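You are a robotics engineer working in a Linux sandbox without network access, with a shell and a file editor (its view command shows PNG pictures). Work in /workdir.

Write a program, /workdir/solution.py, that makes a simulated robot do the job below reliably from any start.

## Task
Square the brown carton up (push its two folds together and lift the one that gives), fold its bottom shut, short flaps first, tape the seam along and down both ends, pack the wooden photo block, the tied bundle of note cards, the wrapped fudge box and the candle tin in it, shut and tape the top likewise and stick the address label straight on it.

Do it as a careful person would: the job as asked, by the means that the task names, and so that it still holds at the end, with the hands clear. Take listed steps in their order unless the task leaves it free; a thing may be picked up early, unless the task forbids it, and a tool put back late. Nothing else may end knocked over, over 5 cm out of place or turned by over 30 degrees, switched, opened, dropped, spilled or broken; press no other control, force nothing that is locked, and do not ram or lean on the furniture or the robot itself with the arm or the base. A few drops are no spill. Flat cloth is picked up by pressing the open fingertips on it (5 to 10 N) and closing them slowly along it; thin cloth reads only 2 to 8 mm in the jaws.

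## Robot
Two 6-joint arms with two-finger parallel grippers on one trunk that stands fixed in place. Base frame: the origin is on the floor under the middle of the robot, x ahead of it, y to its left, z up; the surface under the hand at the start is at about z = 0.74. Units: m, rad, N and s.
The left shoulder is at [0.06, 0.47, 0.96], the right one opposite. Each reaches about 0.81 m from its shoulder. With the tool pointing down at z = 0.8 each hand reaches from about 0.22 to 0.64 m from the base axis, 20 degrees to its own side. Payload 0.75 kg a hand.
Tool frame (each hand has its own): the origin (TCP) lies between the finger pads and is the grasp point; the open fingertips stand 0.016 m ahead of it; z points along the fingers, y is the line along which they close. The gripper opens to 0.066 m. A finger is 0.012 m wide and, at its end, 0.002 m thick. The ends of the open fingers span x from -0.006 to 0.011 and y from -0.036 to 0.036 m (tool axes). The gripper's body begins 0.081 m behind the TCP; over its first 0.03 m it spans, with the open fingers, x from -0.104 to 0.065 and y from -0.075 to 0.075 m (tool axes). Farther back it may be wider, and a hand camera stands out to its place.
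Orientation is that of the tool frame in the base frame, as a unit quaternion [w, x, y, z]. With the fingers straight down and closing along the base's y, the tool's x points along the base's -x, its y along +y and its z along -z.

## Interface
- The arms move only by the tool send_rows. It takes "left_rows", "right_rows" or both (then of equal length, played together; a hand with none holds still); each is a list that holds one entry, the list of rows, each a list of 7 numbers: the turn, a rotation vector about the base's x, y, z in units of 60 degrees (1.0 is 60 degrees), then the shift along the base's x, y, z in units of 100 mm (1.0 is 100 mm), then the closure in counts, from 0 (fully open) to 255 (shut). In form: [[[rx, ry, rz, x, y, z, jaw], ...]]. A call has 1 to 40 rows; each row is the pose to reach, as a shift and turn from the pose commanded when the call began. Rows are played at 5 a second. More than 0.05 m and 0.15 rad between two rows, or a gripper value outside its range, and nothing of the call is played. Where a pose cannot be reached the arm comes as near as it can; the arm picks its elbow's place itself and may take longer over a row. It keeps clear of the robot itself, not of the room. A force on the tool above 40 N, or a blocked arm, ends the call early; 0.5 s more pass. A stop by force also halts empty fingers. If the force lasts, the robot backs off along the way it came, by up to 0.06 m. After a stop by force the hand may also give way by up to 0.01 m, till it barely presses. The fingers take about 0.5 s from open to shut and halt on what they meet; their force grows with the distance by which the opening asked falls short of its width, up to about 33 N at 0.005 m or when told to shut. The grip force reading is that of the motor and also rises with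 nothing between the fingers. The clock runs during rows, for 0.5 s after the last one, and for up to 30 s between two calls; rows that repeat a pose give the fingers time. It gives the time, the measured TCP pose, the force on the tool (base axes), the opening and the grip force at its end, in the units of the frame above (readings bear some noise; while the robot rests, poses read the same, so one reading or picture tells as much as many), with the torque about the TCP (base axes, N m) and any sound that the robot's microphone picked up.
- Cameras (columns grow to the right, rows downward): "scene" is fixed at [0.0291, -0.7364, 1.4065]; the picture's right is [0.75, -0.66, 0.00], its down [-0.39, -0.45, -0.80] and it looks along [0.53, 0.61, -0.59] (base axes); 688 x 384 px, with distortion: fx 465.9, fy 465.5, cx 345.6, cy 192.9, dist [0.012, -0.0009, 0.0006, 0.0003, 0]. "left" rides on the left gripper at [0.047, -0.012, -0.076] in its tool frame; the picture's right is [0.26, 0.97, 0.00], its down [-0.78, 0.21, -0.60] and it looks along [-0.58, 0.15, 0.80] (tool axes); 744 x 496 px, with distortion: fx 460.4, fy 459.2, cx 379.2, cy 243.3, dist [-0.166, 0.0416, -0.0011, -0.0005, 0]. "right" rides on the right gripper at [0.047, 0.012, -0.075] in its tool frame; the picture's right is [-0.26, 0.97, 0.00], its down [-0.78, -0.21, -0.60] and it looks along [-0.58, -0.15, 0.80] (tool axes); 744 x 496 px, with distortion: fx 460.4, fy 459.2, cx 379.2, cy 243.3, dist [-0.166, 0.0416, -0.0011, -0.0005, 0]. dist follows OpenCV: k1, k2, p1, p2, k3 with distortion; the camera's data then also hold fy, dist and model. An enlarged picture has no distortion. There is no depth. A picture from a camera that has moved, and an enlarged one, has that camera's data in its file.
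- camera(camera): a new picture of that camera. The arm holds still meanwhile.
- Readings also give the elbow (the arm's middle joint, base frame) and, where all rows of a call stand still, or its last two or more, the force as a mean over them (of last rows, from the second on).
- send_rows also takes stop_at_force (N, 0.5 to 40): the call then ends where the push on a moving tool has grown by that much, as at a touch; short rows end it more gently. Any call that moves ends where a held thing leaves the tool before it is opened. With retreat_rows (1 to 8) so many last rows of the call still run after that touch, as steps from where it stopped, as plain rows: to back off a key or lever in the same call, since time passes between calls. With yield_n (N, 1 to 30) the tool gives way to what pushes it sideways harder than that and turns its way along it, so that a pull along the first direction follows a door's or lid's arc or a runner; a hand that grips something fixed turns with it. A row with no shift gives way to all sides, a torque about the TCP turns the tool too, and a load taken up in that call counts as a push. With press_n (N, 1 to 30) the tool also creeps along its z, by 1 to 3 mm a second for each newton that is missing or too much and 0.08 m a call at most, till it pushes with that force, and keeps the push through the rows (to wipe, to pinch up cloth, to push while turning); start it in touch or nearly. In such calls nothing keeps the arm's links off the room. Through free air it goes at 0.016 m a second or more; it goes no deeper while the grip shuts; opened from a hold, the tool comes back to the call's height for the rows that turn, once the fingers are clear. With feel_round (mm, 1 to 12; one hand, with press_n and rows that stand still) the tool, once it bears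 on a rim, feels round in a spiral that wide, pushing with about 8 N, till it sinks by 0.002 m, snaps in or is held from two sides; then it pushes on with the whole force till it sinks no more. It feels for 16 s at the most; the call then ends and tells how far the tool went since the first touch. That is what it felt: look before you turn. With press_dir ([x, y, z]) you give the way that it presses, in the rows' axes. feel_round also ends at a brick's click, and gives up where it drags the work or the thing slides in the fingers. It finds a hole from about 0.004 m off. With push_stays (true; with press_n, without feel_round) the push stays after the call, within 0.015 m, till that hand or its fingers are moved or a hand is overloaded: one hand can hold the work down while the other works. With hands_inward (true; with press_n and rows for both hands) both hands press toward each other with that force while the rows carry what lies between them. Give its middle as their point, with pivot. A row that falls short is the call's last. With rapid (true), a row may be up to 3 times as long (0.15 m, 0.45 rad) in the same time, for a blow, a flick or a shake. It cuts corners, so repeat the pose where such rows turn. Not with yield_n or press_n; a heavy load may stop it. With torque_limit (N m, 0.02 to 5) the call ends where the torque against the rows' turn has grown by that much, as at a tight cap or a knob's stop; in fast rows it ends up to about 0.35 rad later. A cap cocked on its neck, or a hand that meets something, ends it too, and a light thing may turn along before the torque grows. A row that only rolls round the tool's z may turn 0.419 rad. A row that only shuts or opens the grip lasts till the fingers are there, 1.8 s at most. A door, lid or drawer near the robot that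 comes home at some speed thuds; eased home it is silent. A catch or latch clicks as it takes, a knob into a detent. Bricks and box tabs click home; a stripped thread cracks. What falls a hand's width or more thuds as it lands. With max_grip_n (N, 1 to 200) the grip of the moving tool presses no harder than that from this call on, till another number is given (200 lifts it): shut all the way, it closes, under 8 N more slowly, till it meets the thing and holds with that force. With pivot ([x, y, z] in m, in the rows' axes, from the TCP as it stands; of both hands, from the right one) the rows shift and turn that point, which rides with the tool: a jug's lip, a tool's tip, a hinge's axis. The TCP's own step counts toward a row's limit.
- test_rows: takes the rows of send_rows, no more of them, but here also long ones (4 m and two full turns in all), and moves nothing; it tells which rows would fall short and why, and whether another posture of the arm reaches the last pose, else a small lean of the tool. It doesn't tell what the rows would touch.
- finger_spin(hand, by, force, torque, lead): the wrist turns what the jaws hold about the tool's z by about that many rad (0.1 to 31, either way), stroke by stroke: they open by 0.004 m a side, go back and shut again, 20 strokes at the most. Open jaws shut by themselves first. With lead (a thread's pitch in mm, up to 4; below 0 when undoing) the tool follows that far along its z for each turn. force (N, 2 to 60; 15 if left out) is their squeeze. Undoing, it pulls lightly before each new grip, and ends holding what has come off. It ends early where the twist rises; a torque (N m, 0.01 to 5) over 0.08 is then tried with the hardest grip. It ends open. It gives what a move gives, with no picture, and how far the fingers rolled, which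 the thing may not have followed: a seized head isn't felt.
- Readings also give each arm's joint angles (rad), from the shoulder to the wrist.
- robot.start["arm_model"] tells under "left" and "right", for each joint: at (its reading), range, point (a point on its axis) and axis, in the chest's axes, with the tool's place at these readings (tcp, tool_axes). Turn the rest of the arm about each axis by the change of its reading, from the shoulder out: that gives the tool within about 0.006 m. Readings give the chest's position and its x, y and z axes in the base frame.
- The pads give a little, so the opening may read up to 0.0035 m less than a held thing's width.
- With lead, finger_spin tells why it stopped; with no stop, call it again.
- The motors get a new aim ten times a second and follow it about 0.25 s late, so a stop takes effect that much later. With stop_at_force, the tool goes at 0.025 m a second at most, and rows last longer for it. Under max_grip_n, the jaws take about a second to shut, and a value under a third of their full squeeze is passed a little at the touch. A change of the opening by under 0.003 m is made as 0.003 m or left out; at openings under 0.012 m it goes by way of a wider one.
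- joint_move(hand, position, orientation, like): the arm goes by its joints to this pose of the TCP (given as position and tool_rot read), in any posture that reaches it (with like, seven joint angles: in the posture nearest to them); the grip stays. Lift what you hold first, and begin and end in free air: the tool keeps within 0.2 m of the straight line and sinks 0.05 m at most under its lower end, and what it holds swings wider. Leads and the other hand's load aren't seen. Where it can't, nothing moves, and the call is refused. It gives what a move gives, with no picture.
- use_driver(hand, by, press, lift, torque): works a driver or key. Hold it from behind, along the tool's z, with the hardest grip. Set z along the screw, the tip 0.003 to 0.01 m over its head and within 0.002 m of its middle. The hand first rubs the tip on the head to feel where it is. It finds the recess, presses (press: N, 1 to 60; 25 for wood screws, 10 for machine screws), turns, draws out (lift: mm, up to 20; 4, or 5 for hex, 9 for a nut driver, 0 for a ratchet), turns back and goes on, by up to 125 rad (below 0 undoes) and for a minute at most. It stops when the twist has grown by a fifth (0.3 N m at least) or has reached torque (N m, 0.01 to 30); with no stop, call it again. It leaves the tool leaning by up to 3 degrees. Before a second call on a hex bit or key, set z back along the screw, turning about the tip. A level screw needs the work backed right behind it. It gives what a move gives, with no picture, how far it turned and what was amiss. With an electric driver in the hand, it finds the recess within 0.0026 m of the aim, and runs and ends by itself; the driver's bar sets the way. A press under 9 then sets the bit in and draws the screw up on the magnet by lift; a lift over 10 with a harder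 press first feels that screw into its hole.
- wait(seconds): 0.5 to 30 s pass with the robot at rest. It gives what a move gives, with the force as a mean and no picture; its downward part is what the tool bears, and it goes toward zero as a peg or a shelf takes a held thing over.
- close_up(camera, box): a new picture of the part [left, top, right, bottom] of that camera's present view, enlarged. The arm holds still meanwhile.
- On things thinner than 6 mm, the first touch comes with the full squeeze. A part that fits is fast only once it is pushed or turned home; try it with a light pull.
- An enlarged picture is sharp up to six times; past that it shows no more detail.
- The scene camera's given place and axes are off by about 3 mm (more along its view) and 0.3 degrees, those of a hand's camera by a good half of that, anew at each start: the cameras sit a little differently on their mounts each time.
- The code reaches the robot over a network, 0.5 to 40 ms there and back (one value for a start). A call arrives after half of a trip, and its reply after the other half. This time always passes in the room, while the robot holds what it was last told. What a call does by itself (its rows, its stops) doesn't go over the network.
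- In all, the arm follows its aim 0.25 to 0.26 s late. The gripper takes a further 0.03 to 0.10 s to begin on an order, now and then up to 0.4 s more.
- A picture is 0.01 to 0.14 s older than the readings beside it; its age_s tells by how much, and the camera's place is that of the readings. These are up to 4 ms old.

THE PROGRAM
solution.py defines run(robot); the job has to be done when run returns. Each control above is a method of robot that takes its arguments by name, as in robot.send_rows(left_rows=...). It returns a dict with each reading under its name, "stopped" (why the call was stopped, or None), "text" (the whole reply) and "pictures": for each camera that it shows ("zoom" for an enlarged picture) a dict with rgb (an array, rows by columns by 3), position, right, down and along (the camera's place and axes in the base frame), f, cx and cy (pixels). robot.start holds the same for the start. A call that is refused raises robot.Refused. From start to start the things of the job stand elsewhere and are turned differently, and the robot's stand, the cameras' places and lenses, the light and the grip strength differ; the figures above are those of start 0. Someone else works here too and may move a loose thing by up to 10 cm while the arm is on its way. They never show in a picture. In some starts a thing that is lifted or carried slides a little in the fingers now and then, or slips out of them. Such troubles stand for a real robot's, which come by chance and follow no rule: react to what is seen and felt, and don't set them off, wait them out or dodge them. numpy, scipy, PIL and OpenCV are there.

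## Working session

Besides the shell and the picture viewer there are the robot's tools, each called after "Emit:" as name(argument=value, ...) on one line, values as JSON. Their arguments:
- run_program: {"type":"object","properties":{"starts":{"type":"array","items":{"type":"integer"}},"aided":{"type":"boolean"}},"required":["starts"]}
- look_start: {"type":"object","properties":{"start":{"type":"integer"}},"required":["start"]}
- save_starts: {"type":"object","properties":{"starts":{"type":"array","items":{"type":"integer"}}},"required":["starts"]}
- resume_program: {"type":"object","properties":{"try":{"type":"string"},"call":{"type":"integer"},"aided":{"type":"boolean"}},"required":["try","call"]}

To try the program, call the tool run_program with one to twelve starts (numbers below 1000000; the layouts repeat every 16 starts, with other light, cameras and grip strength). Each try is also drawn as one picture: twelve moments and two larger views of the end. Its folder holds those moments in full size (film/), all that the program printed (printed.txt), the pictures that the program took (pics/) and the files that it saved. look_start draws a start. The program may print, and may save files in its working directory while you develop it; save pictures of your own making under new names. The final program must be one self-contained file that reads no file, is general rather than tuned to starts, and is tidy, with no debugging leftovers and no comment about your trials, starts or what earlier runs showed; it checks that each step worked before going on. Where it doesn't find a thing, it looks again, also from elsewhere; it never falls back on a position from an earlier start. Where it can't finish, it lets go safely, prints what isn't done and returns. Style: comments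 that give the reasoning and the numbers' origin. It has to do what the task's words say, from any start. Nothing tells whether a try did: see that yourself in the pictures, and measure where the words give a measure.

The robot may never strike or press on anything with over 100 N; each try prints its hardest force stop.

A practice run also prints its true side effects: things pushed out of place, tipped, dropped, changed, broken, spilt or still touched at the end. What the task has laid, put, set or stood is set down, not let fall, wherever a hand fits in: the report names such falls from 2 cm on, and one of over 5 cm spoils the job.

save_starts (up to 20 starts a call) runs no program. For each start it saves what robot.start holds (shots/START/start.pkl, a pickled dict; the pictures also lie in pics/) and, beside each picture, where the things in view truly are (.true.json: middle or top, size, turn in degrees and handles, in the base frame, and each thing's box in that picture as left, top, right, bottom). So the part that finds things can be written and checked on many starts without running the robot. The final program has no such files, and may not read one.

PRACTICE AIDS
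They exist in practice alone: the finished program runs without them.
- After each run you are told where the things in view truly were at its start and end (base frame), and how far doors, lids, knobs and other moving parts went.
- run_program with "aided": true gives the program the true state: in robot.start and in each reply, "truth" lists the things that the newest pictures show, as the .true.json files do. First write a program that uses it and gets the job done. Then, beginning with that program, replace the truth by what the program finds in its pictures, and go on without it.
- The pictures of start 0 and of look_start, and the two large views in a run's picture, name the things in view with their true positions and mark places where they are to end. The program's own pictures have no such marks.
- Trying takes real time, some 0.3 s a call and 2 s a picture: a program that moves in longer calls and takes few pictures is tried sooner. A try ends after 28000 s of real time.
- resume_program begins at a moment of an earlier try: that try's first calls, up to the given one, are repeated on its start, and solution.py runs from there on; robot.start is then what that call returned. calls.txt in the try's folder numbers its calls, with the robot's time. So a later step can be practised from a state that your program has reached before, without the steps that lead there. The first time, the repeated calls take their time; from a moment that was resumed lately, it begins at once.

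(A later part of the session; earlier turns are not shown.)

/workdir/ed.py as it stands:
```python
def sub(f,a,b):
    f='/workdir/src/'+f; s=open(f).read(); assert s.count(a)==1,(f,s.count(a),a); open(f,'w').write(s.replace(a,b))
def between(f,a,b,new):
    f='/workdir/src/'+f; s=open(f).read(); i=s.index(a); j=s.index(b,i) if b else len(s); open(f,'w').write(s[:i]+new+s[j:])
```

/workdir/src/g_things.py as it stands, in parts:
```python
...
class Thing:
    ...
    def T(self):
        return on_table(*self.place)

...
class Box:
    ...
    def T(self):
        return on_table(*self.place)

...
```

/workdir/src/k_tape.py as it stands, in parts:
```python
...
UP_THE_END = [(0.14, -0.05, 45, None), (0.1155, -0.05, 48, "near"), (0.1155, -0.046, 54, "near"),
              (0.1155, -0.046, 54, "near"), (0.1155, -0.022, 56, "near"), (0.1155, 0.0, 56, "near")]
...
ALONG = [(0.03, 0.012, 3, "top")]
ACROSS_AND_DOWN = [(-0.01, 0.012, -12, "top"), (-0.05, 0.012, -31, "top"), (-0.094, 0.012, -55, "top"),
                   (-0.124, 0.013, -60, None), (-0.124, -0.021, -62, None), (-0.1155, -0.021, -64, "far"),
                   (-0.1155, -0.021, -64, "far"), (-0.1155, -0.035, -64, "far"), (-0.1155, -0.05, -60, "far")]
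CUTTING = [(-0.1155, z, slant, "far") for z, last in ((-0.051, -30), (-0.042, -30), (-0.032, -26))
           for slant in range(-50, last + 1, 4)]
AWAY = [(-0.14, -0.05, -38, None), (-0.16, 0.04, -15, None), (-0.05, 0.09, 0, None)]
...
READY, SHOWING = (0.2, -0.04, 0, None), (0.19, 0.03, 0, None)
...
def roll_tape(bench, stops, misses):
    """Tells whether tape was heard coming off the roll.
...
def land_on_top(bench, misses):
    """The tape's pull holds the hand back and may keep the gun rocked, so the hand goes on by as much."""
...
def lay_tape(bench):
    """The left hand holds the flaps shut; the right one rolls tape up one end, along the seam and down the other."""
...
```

```bash
cd /workdir && cat src/k_tape.py
```

```text
ROLLER = vec(0, 0, GUN_AXIS)
GUN_GRIP = at_tip(vec(-0.185, 0.031, GUN_AXIS - 0.017), aim(-Z, -Y))  # on the handle, as near the roll as there is room
GUN_LOAD = 0.6
HANDLE = 0.022

# The roller's way in the box's axes: x, height over the top, the gun's slant, and the face that it presses on. Its
# radius is 0.012 m. A stop is given twice where a face is first met. On the walls the gun slants steeply: the push
# then runs nearly along the handle, which would otherwise rock between the pads before the roller bears enough.
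# The far wall is met well under the short flap's crease, whose groove would hold the roller. There the slant also
# keeps the blade off the tape. It bites at about -44 degrees; with the roller any lower, the roll meets the edge first.
FACES = {None: 0 * X, "near": -X, "top": -Z, "far": X}
UP_THE_END = [(0.14, -0.05, 45, None), (0.1155, -0.05, 48, "near"), (0.1155, -0.046, 54, "near"),
              (0.1155, -0.046, 54, "near"), (0.1155, -0.022, 56, "near"), (0.1155, 0.0, 56, "near")]
ONTO_THE_TOP = [(0.117, 0.029, 30, None), (0.087, 0.025, 20, None), (0.087, 0.012, 20, "top"),
                (0.087, 0.012, 20, "top"), (0.058, 0.012, 10, "top")]
ALONG = [(0.03, 0.012, 3, "top")]
ACROSS_AND_DOWN = [(-0.01, 0.012, -12, "top"), (-0.05, 0.012, -31, "top"), (-0.094, 0.012, -55, "top"),
                   (-0.124, 0.013, -60, None), (-0.124, -0.021, -62, None), (-0.1155, -0.021, -64, "far"),
                   (-0.1155, -0.021, -64, "far"), (-0.1155, -0.035, -64, "far"), (-0.1155, -0.05, -60, "far")]
CUTTING = [(-0.1155, z, slant, "far") for z, last in ((-0.051, -30), (-0.042, -30), (-0.032, -26))
           for slant in range(-50, last + 1, 4)]
AWAY = [(-0.14, -0.05, -38, None), (-0.16, 0.04, -15, None), (-0.05, 0.09, 0, None)]
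ROLLER_PUSH = 6  # the tape takes from about 5 N on
# A handle that rocks between the pads prises the jaws open. For each metre of that it turns by so many degrees (the
# pads are 0.012 m wide), and the roller sinks by so many metres.
ROCKING, SINKING = 4800, 11
READY, SHOWING = (0.2, -0.04, 0, None), (0.19, 0.03, 0, None)
TAPE_WEB = block(0, 0.089, -0.0002, 0.0002, -0.024, 0.024).moved(pose((-0.009, -0.006, GUN_AXIS), rot_z(122 * DEG)))


def gun_at(box, x, z, slant, *_):
    """The gun's pose with its roller over the seam's line. At no slant the handle points straight up."""
    u = -vec(math.sin(slant * DEG), 0, math.cos(slant * DEG))
    return box.T @ pose((x, 0, box.top + z), np.column_stack([u, cross(-Y, u), -Y])) @ pose(-ROLLER)


def holding_seam(box, z):
    """The left hand's open fingers press both long flaps down, at the end that is taped last."""
    return box.T @ hand_at((-0.06, 0, box.top + z), -20, 0, Y)


def holding_margin(box, x, z):
    """The left hand presses beside the tape's track, leaning out of the gun's way."""
    return box.T @ hand_at((x, 0.057, box.top + z), -15, 40, vec(-1, -0.3, 0))


def gun_sweep(bench, poses):
    return Sweep((Hand(bench.right, G @ GUN_GRIP, HANDLE, True) for G in poses),
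                 (part.moved(G) for G in poses for part in bench.gun.parts))


def taping_sweep(bench, box):
    holds = [holding_seam(box, 0), holding_seam(box, 0.07),
             holding_margin(box, -0.04, 0), holding_margin(box, -0.13, 0.05)]
    stops = [READY] + UP_THE_END[:1] + (UP_THE_END + ONTO_THE_TOP + ALONG + ACROSS_AND_DOWN)[3::2] + CUTTING[5:6] + AWAY
    return Sweep(Hand(bench.left, T, OPEN) for T in holds) + gun_sweep(bench, [gun_at(box, *stop) for stop in stops])


def raising(lying, ready, x, y, roll, haste):
    """The gun's poses from lying to hanging ready; x, y is where the grip is while the gun is tipped up.

    Held level, it would twist in the fingers, so its nose stays on the table until it hangs steeply. It is first
    swung to point left, and the hand rolls a little, as that is the way which the wrist's range allows. With more
    haste the grip is drawn back sooner, so that the swinging nose keeps off what stands behind.
    """
    grip, yaw, poses = apply(lying, GUN_GRIP[:3, 3]), place_of(lying)[2], []
    for s in np.linspace(0, 1, 25):
        up = np.interp(s, (0.06, 0.3, 1), (0, 12, 63))
        R = (rot_z(np.interp(s, (0, 0.3, 1), (yaw, 0.45 * yaw + 55 * DEG, 100 * DEG))) @ rot_y(up * DEG) @
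             rot_x(-roll * DEG * max(0, 1 - up / 30)))
        p = grip + vec((x - grip[0]) * min(1, haste * s), (y - grip[1]) * min(1, 2 * s), 0) - R @ GUN_GRIP[:3, 3]
        if up:
            p[2] = TABLE - 0.008 * R[2, 0]
        poses.append(pose(p, R))
    a, b = apply(poses[-1], GUN_GRIP[:3, 3]), apply(ready, GUN_GRIP[:3, 3])
    turn = math.atan2(ready[1, 2], ready[0, 2]) % (2 * math.pi) - 100 * DEG
    for s in np.linspace(0, 1, 25)[1:]:
        R = rot_z(100 * DEG + turn * s) @ rot_y((63 + 27 * min(1, 2 * s)) * DEG)
        poses.append(pose(a + (b - a) * s + 0.04 * math.sin(math.pi * s) * Z - R @ GUN_GRIP[:3, 3], R))
    return poses


def plan_raising(bench, box):
    arm, ready = bench.right, gun_at(box, *READY)
    solids = [solid.grown(-0.005) for solid in bench.fixtures(bench.gun)] + box.solids

    def merit(option):
        poses = raising(bench.gun.T, ready, *option)
        first = arm.chain.ik(poses[0] @ GUN_GRIP, True)
        # The forearm's roll starts near its limit, which has to be the one that it then turns away from.
        if first is None or first[3] < 0:
            return -1
        return gun_sweep(bench, poses[:8] + poses[8::3]).merit(solids, ease=0.06)

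    options = [(abs(x - 0.42) + abs(y + 0.48) + roll / 50 + haste / 20, (x, y, roll, haste)) for x in (0.38, 0.42)
               for y in (-0.48, -0.52, -0.57) for roll in (3, 5, 7.5, 10, 13, 16) for haste in (2, 6)]
    return choose(options, merit, "raising the tape gun")


def grip_handle(bench, arm, T, jaw, flip):
    bench.travel(arm, shifted(T, 0.07 * Z), flip, jaw)
    bench.settle(arm)
    bench.go(arm, T, step=0.012)
    if arm.lag[2] < 0.006:
        bench.grip(arm, SHUT, max_grip_n=200)
    if abs(arm.width - HANDLE) > 0.005:
        bench.grip(arm, jaw)
        bench.shift(arm, 0.08 * Z)
        raise Failed("the fingers miss the tape gun's handle")


def take_gun(bench):
    gun, arm, box = bench.gun, bench.right, bench.box
    bench.confirm(gun, bench.view([arm], gun, apply(gun.T, gun.middle), vec(-0.15, 0, 1), 0.33))
    way = raising(gun.T, gun_at(box, *READY), *plan_raising(bench, box))
    make_room(bench, gun_sweep(bench, way[::2]))
    grip_handle(bench, arm, way[0] @ GUN_GRIP, OPEN, True)
    bench.hold(arm, gun, GUN_GRIP, 0)
    bench.gun_way = way
    move_gun(bench, range(1, len(way)))


def move_gun(bench, stations):
    """Along a part of the gun's way. The hand bears none of the weight at first, then some, then all."""
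    arm = bench.right
    for share, group in itertools.groupby(stations, lambda k: (k >= 2) + (k >= 25)):
        arm.load = GUN_LOAD * share / 2
        bench.play({arm: [bench.gun_way[k] @ arm.grasp for k in group]})


def return_gun(bench):
    """Lay the gun back where it was, by the way it came."""
    arm, way = bench.right, bench.gun_way
    # Only a slide along the handle lasts; a turn in the fingers is undone as the gun comes to lie.
    arm.carry(bench.gun, shifted(GUN_GRIP, (arm.grasp - GUN_GRIP)[0, 3] * X), arm.load)
    station = int(np.argmin([np.dot(gap(arm.goal, G @ arm.grasp), (1, 0.2)) for G in way]))
    bench.travel(arm, way[station] @ arm.grasp, flip=True)
    move_gun(bench, range(station, -1, -1))
    bench.gun.guessed = True
    bench.release(arm, OPEN)
    bench.shift(arm, 0.08 * Z, step=0.015)
    bench.park(arm)


def fetch_gun(bench, slack=2):
    """Draw the lying gun back to its place by the handle, if it has slipped out or crept away with use."""
    gun, home = bench.gun, bench.spots["gun"]
    # Where the gun has come to lie against something, the fingers get round its handle only if they are half shut.
    holds = [(abs(lean) / 100 + abs(side) / 30 + 4 * (OPEN - jaw), [Hand(arm, GUN_GRIP @ pose(R=R), jaw, flip)])
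             for arm in bench.arms for flip in (False, True) for lean in (0, -15, 15) for turn in (0, math.pi)
             for side, jaw in [(0, OPEN), (-6, OPEN), (6, OPEN), (0, 0.038), (-10, 0.038), (10, 0.038)]
             for R in [rot_y(lean * DEG) @ rot_x(side * DEG) @ rot_z(turn)]]
    for _ in range(6):
        if gun.guessed:
            bench.seek(gun)
            gun.guessed = False
        if is_at(gun, home, slack):
            return
        (hand,), stations = plan_stage(bench, gun, home, holds)
        bench.park(bench.other(hand.arm))
        gun.guessed, slack = True, 1.5
        grip_handle(bench, hand.arm, gun.T @ hand.T, hand.width, hand.flip)
        shove(bench, gun, [hand], stations)
        bench.grip(hand.arm, hand.width)
        bench.shift(hand.arm, 0.07 * Z)
    raise Failed("the tape gun doesn't get back to its place")


def see_gun(bench):
    """The gun turns and slides a little in the fingers, and its tape takes only within 0.01 m of the seam's line."""
    box, arm, gun = bench.box, bench.right, bench.gun
    bench.go(arm, gun_at(box, *SHOWING) @ arm.grasp)
    G, grip = arm.pose @ inv(arm.grasp), arm.grasp[:3, 3]
    pictures = [bench.view([bench.left], gun, apply(G, (-0.06, 0.02, GUN_AXIS)), box.T[:3, :3] @ way, 0.3)
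                for way in ((-1, 0, 0.5), (-1, -0.6, 0.6))]

    def moved(p):
        return pose(grip + p[:3], rot(p[3:])) @ pose(-grip)

    fit = best_of(Fit(pictures, lambda p: put(gun.parts + [TAPE_WEB], G @ moved(p)), (slide, 0, 0, 0, turn * DEG, 0),
                      (0.015, 0.003, 0.005, 0.04, 0.1, 0.04))
                  for slide in np.arange(0, 0.085, 0.01) for turn in range(-9, 10, 3))
    if fit.support < 0.55:
        raise Failed("the tape gun can't be made out in the hand")
    # A hanging gun may not follow a turn of the hand, so the hand is only shifted.
    arm.carry(gun, shifted(arm.grasp, ROLLER - apply(moved(fit.p), ROLLER)), GUN_LOAD)
    arm.held_width = arm.width
    bench.go(arm, gun_at(box, *READY) @ arm.grasp)
    if fit.p[0] > 0.03:  # on so long a lever, the handle would rock before the roller bears
        raise Failed("the tape gun has slid in the fingers")


def steepen(bench, x, z, slant):
    """A weak grip lets the handle rock back, so the gun is slanted by as much more, where there is room and reach."""
    room = bench.things(bench.box) + [bench.table]
    for more in range(round(bench.rocked), 0, -2):
        steeper = slant + math.copysign(more, slant)
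        if gun_sweep(bench, [gun_at(bench.box, x, z, steeper)]).merit(room, 0.012) > 0.5:
            return steeper
    return slant


def roll_tape(bench, stops, misses):
    """Tells whether tape was heard coming off the roll.

    `misses` tells for each face how far beyond its model the roller comes to rest; it is learnt on the way.
    """
    arm, box, ripping = bench.right, bench.box, False
    roller = arm.push_at = apply(inv(arm.grasp), ROLLER)
    for x, z, slant, face in stops:
        way = box.T[:3, :3] @ FACES[face]
        arm.push = ROLLER_PUSH * way
        if face in ("near", "far"):
            prised = np.clip(arm.width - arm.held_width, 0, 0.004)
            bench.rocked = np.clip(ROCKING * prised - 3, bench.rocked, 12)  # 3 degrees do no harm
            # The tape breaks if the roller first bears over 0.035 m under the edge, so a part of the sinking
            # that is to be expected is allowed for beforehand.
            z += SINKING * max(prised, 0.4 * bench.rocked / ROCKING)
            slant = steepen(bench, x, z, slant)
        elif face == "top" and x < 0:  # a rocking gun trails the hand by about a millimetre for each degree
            x *= 1 + 0.01 * bench.rocked
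        bench.go(arm, shifted(gun_at(box, x, z, slant), misses[face] * way) @ arm.grasp, step=0.008)
        ripping |= "rip" in bench.heard
        beyond = (apply(arm.pose, roller) - apply(arm.goal, roller)) @ way
        if arm.width > arm.held_width + 0.0018:  # the handle prises the jaws open, so the roller does bear
            beyond = min(beyond, 0)
        misses[face] = np.clip(misses[face] + 0.8 * beyond, -0.012, 0.02)
    return ripping


def land_on_top(bench, misses):
    """The tape's pull holds the hand back and may keep the gun rocked, so the hand goes on by as much."""
    arm, box, ahead = bench.right, bench.box, 0 * X
    arm.push = 0 * X
    for stop in OVER_THE_EDGE:
        G = gun_at(box, *stop)
        for _ in range(3):
            bench.go(arm, shifted(G, ahead) @ arm.grasp, step=0.008)
            rocked = 1.3 * ROCKING * DEG * max(0, arm.width - arm.held_width)  # the first degrees barely show
            miss = apply(G, ROLLER) - apply(arm.pose @ pose(R=rot_z(-rocked)) @ inv(arm.grasp), ROLLER)
            if np.linalg.norm(miss) < 0.008:
                break
            ahead = ahead + 0.8 * miss
    farther = np.clip(ahead @ box.T[:3, 0], -0.025, 0)
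    for _ in range(2):
        roll_tape(bench, [(x + farther, *rest) for x, *rest in ONTO_THE_TOP], misses)
        if arm.lag @ box.T[:3, 0] < 0.011:
            return
        farther, misses["top"] = farther - 0.015, 0  # the roller has been pulled back over the edge
        roll_tape(bench, [(x + dx, z + 0.02, *rest) for dx, (x, z, *rest) in zip((0.01, farther), OVER_THE_EDGE)], misses)
    raise Failed("the roller doesn't get on top of the box")


def lay_tape(bench):
    """The left hand holds the flaps shut; the right one rolls tape up one end, along the seam and down the other."""
    left, right, box, misses = bench.left, bench.right, bench.box, dict.fromkeys(FACES, 0.0)
    bench.see_box(arms=[left])
    see_gun(bench)
    bench.travel(left, holding_seam(box, 0.07), jaw=OPEN)
    left.push = -14 * Z
    bench.go(left, holding_seam(box, 0.002), step=0.006)
    if not roll_tape(bench, UP_THE_END, misses):
        roll_tape(bench, [(0.15, -0.002, 25, None), READY], misses)
        left.relax()
        bench.go(left, holding_seam(box, 0.07))
        raise Failed("the tape doesn't take on the box's end")
    box.flaps[:] = 90 * DEG
    roll_tape(bench, ONTO_THE_TOP, misses)
    if right.lag @ box.T[:3, 0] > 0.011:  # the tape has pulled the roller back over the edge; land farther in
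        roll_tape(bench, ONTO_THE_TOP[:1] + [(x - 0.015, *rest) for x, *rest in ONTO_THE_TOP[1:]], misses)
    # Hanging, the gun's weight has turned it one way in the fingers. Rolling on the top, it comes straight again and
    # goes a degree beyond, which is 0.003 m at the roller.
    right.grasp = shifted(right.grasp, (min(0, (GUN_GRIP - right.grasp)[2, 3]) - 0.003) * Z)
    roll_tape(bench, ALONG, misses)
    # The tape now keeps the flaps down. The left hand makes way, but still has to hold the box against the tape's pull.
    left.relax()
    bench.go(left, holding_seam(box, 0.03), shifted(holding_seam(box, 0.05), box.T[:3, :3] @ vec(-0.07, 0.03, 0)))
    bench.swing(left, holding_margin(box, -0.13, 0.05))
    bench.go(left, holding_margin(box, -0.04, 0.03), jaw=SHUT)
    left.push = -14 * Z
    bench.go(left, holding_margin(box, -0.04, 0.002), step=0.008)
    roll_tape(bench, ACROSS_AND_DOWN, misses)
    for stop in CUTTING:
        roll_tape(bench, [stop], misses)
        if "snap" in bench.heard:
            break
    roll_tape(bench, AWAY[:2], misses)
    left.relax()
    bench.shift(left, box.T[:3, :3] @ vec(-0.025, 0.035, 0.035))
    bench.park(left)
    roll_tape(bench, AWAY[2:], misses)
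    right.relax()
    box.taped = True


def check_tape(bench):
    """Tape has to show on both sides of the seam all along it, and down to 0.04 m under the top on both ends."""
    box = bench.box
    pictures = bench.see_box(loose=(2, 3))
    if not box.taped:
        raise Failed("the tape doesn't hold the flaps down")
    parts = {"seam": patch(-0.09, 0.09, -0.006, 0.006, box.top, 10, 2)}
    for arm, side, name in zip(bench.arms, (-1, 1), ("far end", "near end")):
        parts[name] = vec(*[(side * (LONG + CARD / 2), y, box.top - z)
                            for y in (-0.006, 0.006) for z in (0.015, 0.028, 0.04)])
        way = box.T[:3, :3] @ vec(1.3 * side, -0.3, 1)
        pictures.append(bench.view([arm], box, apply(box.T, parts[name].mean(0)), way, 0.3))
    for name, points in parts.items():
        taped = False
        for picture in pictures:
            # The tape's colour is up to three times as deep as that of the card on either side; less where it glares.
            rows = apply(box.T, [points + y * Y for y in (0, -0.048, 0.048)])
            uv, seen = picture.pixels(rows)
            depth = np.linalg.norm(sample(picture.chroma, uv), axis=2)
            hidden = box.solids[0].grown(-0.001).hides(picture.eye, rows[0])
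            taped = taped | (seen.all(0) & ~hidden & (depth[0] > 1.15 * depth[1:].max(0)))
        if taped.mean() < 0.8:
            raise Failed(f"the tape isn't on the {name}")


def tape_once(bench):
    fetch_gun(bench)
    if not is_at(bench.box, bench.spots["work"], 3):
        slide_box(bench, bench.spots["work"])
    make_room(bench, taping_sweep(bench, bench.box))
    bench.park(bench.left)
    take_gun(bench)
    lay_tape(bench)
    bench.attempt(empty_hands)
    check_tape(bench)


def tape_seam(bench):
    bench.see_wares()
    bench.attempt(tape_once, tries=5)
```

```bash
cd /workdir && export OMP_NUM_THREADS=1 && python3 - <<'EOF'
from ed import *
f='src/k_tape.py'
sub(f,'''ONTO_THE_TOP = [(0.117, 0.029, 30, None), (0.087, 0.025, 20, None), (0.087, 0.012, 20, "top"),
                (0.087, 0.012, 20, "top"), (0.058, 0.012, 10, "top")]
''','''OVER_THE_EDGE = [(0.117, 0.029, 30, None), (0.087, 0.025, 20, None)]
ONTO_THE_TOP = [(0.087, 0.012, 20, "top"), (0.087, 0.012, 20, "top"), (0.058, 0.012, 10, "top")]
''')
sub(f,'''    stops = [READY] + UP_THE_END[:1] + (UP_THE_END + ONTO_THE_TOP + ALONG + ACROSS_AND_DOWN)[3::2] + CUTTING[5:6] + AWAY
''','''    rolling = UP_THE_END + OVER_THE_EDGE + ONTO_THE_TOP + ALONG + ACROSS_AND_DOWN
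    stops = [READY] + rolling[:1] + rolling[3::2] + CUTTING[5:6] + AWAY
''')
sub(f,'''    roll_tape(bench, ONTO_THE_TOP, misses)
    if right.lag @ box.T[:3, 0] > 0.011:  # the tape has pulled the roller back over the edge; land farther in
        roll_tape(bench, ONTO_THE_TOP[:1] + [(x - 0.015, *rest) for x, *rest in ONTO_THE_TOP[1:]], misses)
''','''    land_on_top(bench, misses)
''')
between(f,'''    for _ in range(2):
        roll_tape(bench, [(x + farther''','''def lay_tape(bench):''','''    roll_tape(bench, [(x + farther, *rest) for x, *rest in ONTO_THE_TOP], misses)
    if arm.lag @ box.T[:3, 0] > 0.011:  # the tape has pulled the roller back over the edge; land farther in
        farther, misses["top"] = farther - 0.015, 0
        roll_tape(bench, [(x + dx, z + 0.012, *rest) for dx, (x, z, *rest) in zip((0, farther), OVER_THE_EDGE)] +
                  [(x + farther, *rest) for x, *rest in ONTO_THE_TOP], misses)


''')
EOF
cat ed.py; sed -n '/^def land_on_top/,/^def check_tape/p' src/k_tape.py; awk 'length>120' src/[a-w]_*.py
```

```text
def sub(f,a,b):
    f='/workdir/src/'+f; s=open(f).read(); assert s.count(a)==1,(f,s.count(a),a); open(f,'w').write(s.replace(a,b))
def between(f,a,b,new):
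    f='/workdir/src/'+f; s=open(f).read(); i=s.index(a); j=s.index(b,i) if b else len(s); open(f,'w').write(s[:i]+new+s[j:])
def land_on_top(bench, misses):
    """The tape's pull holds the hand back and may keep the gun rocked, so the hand goes on by as much."""
    arm, box, ahead = bench.right, bench.box, 0 * X
    arm.push = 0 * X
    for stop in OVER_THE_EDGE:
        G = gun_at(box, *stop)
        for _ in range(3):
            bench.go(arm, shifted(G, ahead) @ arm.grasp, step=0.008)
            rocked = 1.3 * ROCKING * DEG * max(0, arm.width - arm.held_width)  # the first degrees barely show
            miss = apply(G, ROLLER) - apply(arm.pose @ pose(R=rot_z(-rocked)) @ inv(arm.grasp), ROLLER)
            if np.linalg.norm(miss) < 0.008:
                break
            ahead = ahead + 0.8 * miss
    farther = np.clip(ahead @ box.T[:3, 0], -0.025, 0)
    for _ in range(2):
        roll_tape(bench, [(x + farther, *rest) for x, *rest in ONTO_THE_TOP], misses)
        if arm.lag @ box.T[:3, 0] < 0.011:
            return
        farther, misses["top"] = farther - 0.015, 0  # the roller has been pulled back over the edge
        roll_tape(bench, [(x + dx, z + 0.02, *rest) for dx, (x, z, *rest) in zip((0.01, farther), OVER_THE_EDGE)], misses)
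    raise Failed("the roller doesn't get on top of the box")


def lay_tape(bench):
    """The left hand holds the flaps shut; the right one rolls tape up one end, along the seam and down the other."""
    left, right, box, misses = bench.left, bench.right, bench.box, dict.fromkeys(FACES, 0.0)
    bench.see_box(arms=[left])
    see_gun(bench)
    bench.travel(left, holding_seam(box, 0.07), jaw=OPEN)
    left.push = -14 * Z
    bench.go(left, holding_seam(box, 0.002), step=0.006)
    if not roll_tape(bench, UP_THE_END, misses):
        roll_tape(bench, [(0.15, -0.002, 25, None), READY], misses)
        left.relax()
        bench.go(left, holding_seam(box, 0.07))
        raise Failed("the tape doesn't take on the box's end")
    box.flaps[:] = 90 * DEG
    roll_tape(bench, ONTO_THE_TOP, misses)
    if right.lag @ box.T[:3, 0] > 0.011:  # the tape has pulled the roller back over the edge; land farther in
        roll_tape(bench, ONTO_THE_TOP[:1] + [(x - 0.015, *rest) for x, *rest in ONTO_THE_TOP[1:]], misses)
    # Hanging, the gun's weight has turned it one way in the fingers. Rolling on the top, it comes straight again and
    # goes a degree beyond, which is 0.003 m at the roller.
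    right.grasp = shifted(right.grasp, (min(0, (GUN_GRIP - right.grasp)[2, 3]) - 0.003) * Z)
    roll_tape(bench, ALONG, misses)
    # The tape now keeps the flaps down. The left hand makes way, but still has to hold the box against the tape's pull.
    left.relax()
    bench.go(left, holding_seam(box, 0.03), shifted(holding_seam(box, 0.05), box.T[:3, :3] @ vec(-0.07, 0.03, 0)))
    bench.swing(left, holding_margin(box, -0.13, 0.05))
    bench.go(left, holding_margin(box, -0.04, 0.03), jaw=SHUT)
    left.push = -14 * Z
    bench.go(left, holding_margin(box, -0.04, 0.002), step=0.008)
    roll_tape(bench, ACROSS_AND_DOWN, misses)
    for stop in CUTTING:
        roll_tape(bench, [stop], misses)
        if "snap" in bench.heard:
            break
    roll_tape(bench, AWAY[:2], misses)
    left.relax()
    bench.shift(left, box.T[:3, :3] @ vec(-0.025, 0.035, 0.035))
    bench.park(left)
    roll_tape(bench, AWAY[2:], misses)
    right.relax()
    box.taped = True


def check_tape(bench):
        roll_tape(bench, [(x + dx, z + 0.02, *rest) for dx, (x, z, *rest) in zip((0.01, farther), OVER_THE_EDGE)], misses)Traceback (most recent call last):
  File "<stdin>", line 3, in <module>
  File "/workdir/ed.py", line 2, in sub
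    f='/workdir/src/'+f; s=open(f).read(); assert s.count(a)==1,(f,s.count(a),a); open(f,'w').write(s.replace(a,b))
                           ~~~~^^^
FileNotFoundError: [Errno 2] No such file or directory: '/workdir/src/src/k_tape.py'
```

```bash
cd /workdir && cat dall.sh build.sh; cat src/w_main.py; cat src/x_dev.py | head -120
```

```text
#!/bin/bash
# dry run of many layouts in two processes
export OMP_NUM_THREADS=1 OPENBLAS_NUM_THREADS=1; cd /workdir
A=(); B=(); i=0; for n in "$@"; do if (( i%2 )); then B+=($n); else A+=($n); fi; i=$((i+1)); done
OUT=v/a.png python3 dry.py ${A[@]} > v/a.txt 2>&1 &
OUT=v/b.png python3 dry.py ${B[@]} > v/b.txt 2>&1; wait; cat v/a.txt v/b.txt | grep -v "right box 0.00[0-3]  @pu" | cut -c1-220
#!/bin/bash
cd /workdir; cat src/[a-w]_*.py src/x_dev.py $1 > solution.py; python3 -c "compile(open('solution.py').read(),'s','exec')"
python3 dup.py


def closing_sweep(bench, box):
    return (flap_sweep(bench, box, on_short_flap, (-18, 90, 155)) + flap_sweep(bench, box, on_long_flap, (-15, 90)) +
            taping_sweep(bench, box))


def work_sweep(bench, place):
    """Both hands work on the box at this place, bottom up and upright."""
    upright = Box(place, RIM_UPRIGHT, (0, 0, -60, -60))
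    return (closing_sweep(bench, Box(place, RIM_BOTTOM_UP)) + closing_sweep(bench, upright) +
            flap_sweep(bench, upright, in_long_flap, (12, -105)) + flap_sweep(bench, upright, on_long_flap, (-75,)))


def plan_spots(bench):
    """Choose where the carton is to be for each step: within reach, and as far right as that and the gun allow."""
    fixtures = bench.fixtures()

    def overhang(place):
        return max(0, bench.front - apply(on_table(*place), outline(LONG, WIDE, 0))[:, 0].min())

    def for_work(place):
        merit = work_sweep(bench, place).merit(bench.fixtures(bench.gun))
        if merit > 0:  # the left arm is nearly stretched, and the box may stand 0.012 m off and creep as it is taped
            merit = min(merit, max(0.05, work_sweep(bench, place + (0.02, -0.028, 0)).merit([])))
        try:
            return merit if merit <= 0 or plan_raising(bench, Box(place, RIM_BOTTOM_UP, (90, 90, 50, 50))) else 0
        except Failed:
            return 0

    def for_turning(place):
        return min(turning_sweep(bench, place).merit(fixtures), caging_merit(bench, Box(place, RIM_BOTTOM_UP)))

    def for_packing(place):
        return packing_sweep(bench, Box(place, RIM_UPRIGHT, (0, 0, -60, -60))).merit(fixtures)

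    def grid(y_from, y_to, yaws, cost):
        return [(cost(x, y, yaw) + 5 * overhang(place), place)
                for x in np.arange(0.345, 0.44, 0.015) for y in np.arange(y_from, y_to, 0.02) for yaw in yaws
                for place in [vec(x, y, yaw * DEG)] if overhang(place) < 0.045]

    y_work = np.clip(bench.gun.place[1] + 0.45, -0.1, 0)
    spots = bench.spots = {"gun": bench.gun.place, "flat": choose_flat_spot(bench)}
    places = grid(-0.12, 0.05, (-60, -50, -40),
                  lambda x, y, yaw: 2 * abs(y - y_work) + abs(yaw + 50) / 100 + abs(x - 0.375))
    spots["work"] = choose(places, for_work, "working on the box")
    places = grid(-0.2, 0.01, (-90,), lambda x, y, yaw: abs(y - spots["work"][1] + 0.04) + abs(x - 0.4))
    spots["turn"] = choose(places, for_turning, "turning the box over")
    places = grid(-0.27, -0.05, (-90, -70, -50), lambda x, y, yaw: 2 * (y + 0.27) + abs(yaw + 50) / 200 + abs(x - 0.39))
    spots["pack"] = choose(places, for_packing, "packing")
    stations = [box_in_stance(standing_up(spots["flat"])[-1]).T, on_table(*spots["work"]), on_table(*spots["turn"])]
    feet = [FOOT.moved(F) for a, b in zip(stations, stations[1:]) for F in line(a, b, 0.04, 0.2)]
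    round_it = block(-0.13, 0.13, -0.17, 0.17, 0, 0.01).moved(on_table(*spots["pack"]))  # a hand must get at the wares
    sweeps = [squaring_sweep(bench, spots["flat"]), work_sweep(bench, spots["work"]),
              turning_sweep(bench, spots["turn"]), Sweep([], feet + [round_it])]
    bench.wanted = np.concatenate([sweep.low for sweep in sweeps])


def empty_hands(bench):
    """Stop pushing, let go of any flap, and put back what the hands hold."""
    for arm in bench.arms:
        arm.relax()
        arm.goal, arm.q_goal = arm.pose, arm.q  # a move may have been given up before it was played
    bench.regain()
    for arm in bench.arms:
        if not arm.thing and arm.jaw == SHUT and arm.width > 0.0007:
            bench.grip(arm, min(arm.width + 0.02, OPEN))
    for arm in bench.arms:
        if arm.thing is bench.gun:
            bench.park(bench.left)
            return_gun(bench)
        elif arm.thing:
            bench.travel(arm, shifted(arm.taken_at, 0.03 * Z))
            put_down(bench, arm, arm.taken_at, on_top=True)


def bring_to_work(bench):
    bench.see_wares()
    bench.attempt(pull_box, bench.spots["work"])
    make_room(bench, closing_sweep(bench, bench.box))


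def shut_flaps(bench):
    bench.attempt(fold_short_flaps)
    bench.attempt(fold_long_flaps)


def tidy_up(bench):
    fetch_gun(bench, slack=3)  # 0.036 m and 15 degrees, well within what the task allows
    bench.park()


STEPS = [("finding the things", [survey, touch_table, plan_spots]),
         ("squaring the carton", [clear_table, square_up]),
         ("folding its bottom shut", [bring_to_work, shut_flaps]),
         ("taping the bottom", [tape_seam]),
         ("packing", [turn_over, open_up, pack_all]),
         ("shutting the top", [bring_to_work, shut_flaps]),
         ("taping the top", [tape_seam]),
         ("sticking the label on", [stick_label]),
         ("tidying up", [tidy_up])]


def run(robot):
    bench = Bench(robot)
    for k, (_, actions) in enumerate(STEPS):
        try:
            for action in actions:
                action(bench)
        except Failed as why:
            print(f"Stopped, as {why}. Not done: {', '.join(name for name, _ in STEPS[k:])}.")
            for action in (empty_hands, Bench.park):
                with contextlib.suppress(Failed):
                    action(bench)
            return


import pickle, builtins, os, time, traceback, sys
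np.set_printoptions(suppress=True,precision=4,linewidth=200)
_LOG=open('out.txt','w')
def print(*a): builtins.print(*a,file=_LOG,flush=True)
RESUME=None; STOP=99; main=None; SPY=True
_D=None
class _P(pickle.Pickler):
    def persistent_id(s,o): return o.__name__ if isinstance(o,type) and globals().get(o.__name__) is o and o.__module__=='<run_path>' else None
class _U(pickle.Unpickler):
    def persistent_load(s,n): return globals()[n]
def where(n=2):
    f=sys._getframe(1); names=[]
    while f:
        c=f.f_code.co_name
        if c not in('call','play','go','both','shift','grip','swing','look','placed','attempt','where','check','accept','_accept','_baccept','recover','travel','run','picture') and not c.startswith(('<','_')) and f.f_code.co_filename==where.__code__.co_filename: names.append(c)
        f=f.f_back
    return '<'.join(names[:n])
TRUE={'photo block':'wooden photo block','note cards':'tied bundle of note cards','fudge box':'wrapped fudge box','candle tin':'candle tin','tape gun':'red tape gun','address label':'address label'}
def true_place(d,name):
    t=d.truth.get(TRUE.get(name))
    if name=='box':
        t=d.truth.get('brown carton inside')
        return t and vec(*t['top'][:2],t['yaw']*DEG)
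    if not t: return None
    T=pose(t['centre'],rot_z(t['yaw']*DEG))
    if name=='tape gun': T=T@pose((0.1455,-0.0475,0))
    if name=='address label': T=T@pose(R=rot_z(math.pi/2))
    return place_of(T)
def _err(name,p):
    t=true_place(_D,name)
    return '' if t is None else f' err {np.round((p[:2]-t[:2])*1e3,1)} {wrap(p[2]-t[2],math.pi)/DEG:.1f}'
def flapstate(d):
    return ' '.join(''.join(w[0] for w in k[13:].replace(' flap','').split())+f"={t['now']:.0f}" for k,t in sorted(d.truth.items()) if 'now' in t and 'carton' in k and abs(t['now'])>1.5 and k[13:] not in('back wall','right wall'))
_ta,_ba=Thing.accept,Box.accept
def _accept(s,fit,colour):
    ok=_ta(s,fit,colour); print(f'[{_D.n}]   {"saw" if ok else "NOT"} {s.name} {np.round(fit.p*(1,1,1/DEG),3)} sup {fit.support:.2f} col {colour:.2f}{_err(s.name,fit.p)} @{where(3)}'); return ok
def _baccept(s,fit):
    ok=_ba(s,fit); print(f'[{_D.n}]   {"saw" if ok else "NOT"} box {np.round(fit.p[:2],3)} {np.round(fit.p[2:]/DEG)} sup {fit.support:.2f}{_err("box",fit.p)} | {flapstate(_D)} @{where(3)}'); return ok
Thing.accept,Box.accept=_accept,_baccept
class Dev(Bench):
    def __init__(s,robot):
        s.n=0; s.truth={}; s.now={}; s.log=[]; s.last=robot.start; s.mem={}; s.k=0; s.t=0; s.said=None
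        Bench.__init__(s,robot); s.note(robot.start)
    def note(s,r):
        if r.get('truth'): s.now={t['name']:t for t in r['truth']}; s.truth.update(s.now)
    def call(s,name,**kw):
        s.n+=1
        try: r=Bench.call(s,name,**kw)
        except Failed as e: print(f'[{s.n}] REFUSED {name} {e} @{where()}'); raise
        s.last=r; s.note(r)
        ex=[l for l in r['text'].split('\n') if not l.startswith(('left_','right_','chest','time','left joints','right joints','stops so far'))]
        if ex and name not in('camera','close_up'):
            key=(ex[0][:10],where())
            if key!=s.said or 'snap' in ex[0]: print(f'[{s.n}] !',[e[:260] for e in ex],'@',where())
            s.said=key
        if 'time' in r: s.t=r['time']
        s.log.append((s.n,name,where(3),{k:v for k,v in kw.items() if 'rows' not in k},[(a.pose,a.goal,a.force,a.width) for a in s.arms],r.get('truth')))
        return r
    def recover(s,why): print(f'[{s.n}] RETRY: {why}'); Bench.recover(s,why)
    def hold(s,arm,thing,*a): print(f'[{s.n}]   {arm.side} holds {thing.name} w={arm.width}'); Bench.hold(s,arm,thing,*a)
    def placed(s,view,source):
        v=Bench.placed(s,view,source); d=dict(v.__dict__); d['arm']=source and source.side; d['truth']=s.now; d['mount']=source and source.mount
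        d['hands']=[(a.q.copy(),a.width) for a in s.arms]; d['where']=where(3); d['poses']=[a.pose for a in s.arms]
        d['box']=s.box and (s.box.state,s.box.rim); d['grey']=source and s.grey.get(source.side); d['table']=TABLE
        d['rgb']=cv2.imencode('.png',v.rgb)[1]; os.makedirs('views',exist_ok=True); pickle.dump(d,open(f'views/{s.n:04d}.pkl','wb')); return v
    def show(s,a,tag='',F=np.eye(4)):
        e=rotvec(a.pose[:3,:3]@a.goal[:3,:3].T)/DEG
        print(f"[{s.n}] {tag} {a.side[0]} tip={np.round(apply(inv(F),a.tip),4)} lag={np.round(a.lag@F[:3,:3]*1000,1)} rot={np.round(e,1)} F={np.round(a.force@F[:3,:3],1)} w={a.width}")
    def mark(s,name):
        st={k:v for k,v in s.__dict__.items() if k not in('robot','log','last')}
        os.makedirs('marks',exist_ok=True); f=open(f'marks/{name}.pkl','wb'); _P(f).dump(st); f.close(); print('== mark',name,'call',s.n,'t',round(s.t))
    def spy(s,tag=''):
        v=s.look(None); t=true_place(s,'box'); print(f'[{s.n}] spy',tag,t is not None and np.round(t*(1,1,1/DEG),3),flapstate(s)); return v
_sg=see_gun
def see_gun(d):
    _sg(d); print(f'[{d.n}]   gun roller off {np.round((GUN_GRIP-d.right.grasp)[:3,3]*1e3,1)} w={d.right.width}')
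def upgrade(d):
    for old,new in zip(d.wares+[d.flat,d.gun,d.label],wares()+[flat_carton(),tape_gun(),address_label()]):
        place=old.place; old.__dict__.update(new.__dict__); old.place=place
def steps(d,stop=99):
    acts=[a for _,acts in STEPS for a in acts]
    while d.k<min(stop,len(acts)):
        t0=time.process_time(); a=acts[d.k]; a(d); d.k+=1
        if a is plan_spots: print('   ',{k:np.round(np.multiply(v,(1,1,1/DEG,1/DEG)[:len(v)]),3).tolist() for k,v in d.spots.items()},d.front,d.edge)
        if SPY and d.k>3: d.spy()
        print(f'   {a.__name__} done, cpu {time.process_time()-t0:.0f}'); d.mark(d.k)
def run(robot):
    global _D
    if RESUME:
        c=[_U(open(f'/workdir/runs/{r}/marks/{m}.pkl','rb')).load() for r,m in (RESUME if isinstance(RESUME,list) else [RESUME])]
        d=Dev.__new__(Dev); d.__dict__.update(min(c,key=lambda st:abs(st['t']-robot.start.get('time',0))+1e3*np.linalg.norm(st['left'].read[:3,3]-robot.start.get('left_position',0)))); d.robot=robot; d.log=[]; d.last=robot.start; d.said=None
        if d.box and not hasattr(d.box,'taped'): d.box.taped=False
        upgrade(d); d.__dict__.setdefault('rocked',0)
    else: d=Dev(robot)
    _D=d
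    try:
        if main: main(d,d.left,d.right)
        else: steps(d,STOP)
        print('END')
    except Exception as e: print(f'[{d.n}] FAILED',repr(e),[f'{f.name}:{f.lineno}' for f in traceback.extract_tb(e.__traceback__)][2:])
    finally: pickle.dump(d.log,open('log.pkl','wb'))
def turned(T, axis, angle, about):
    R = rot(axis, angle)
    return pose(about + R @ (T[:3, 3] - about), R @ T[:3, :3])
```

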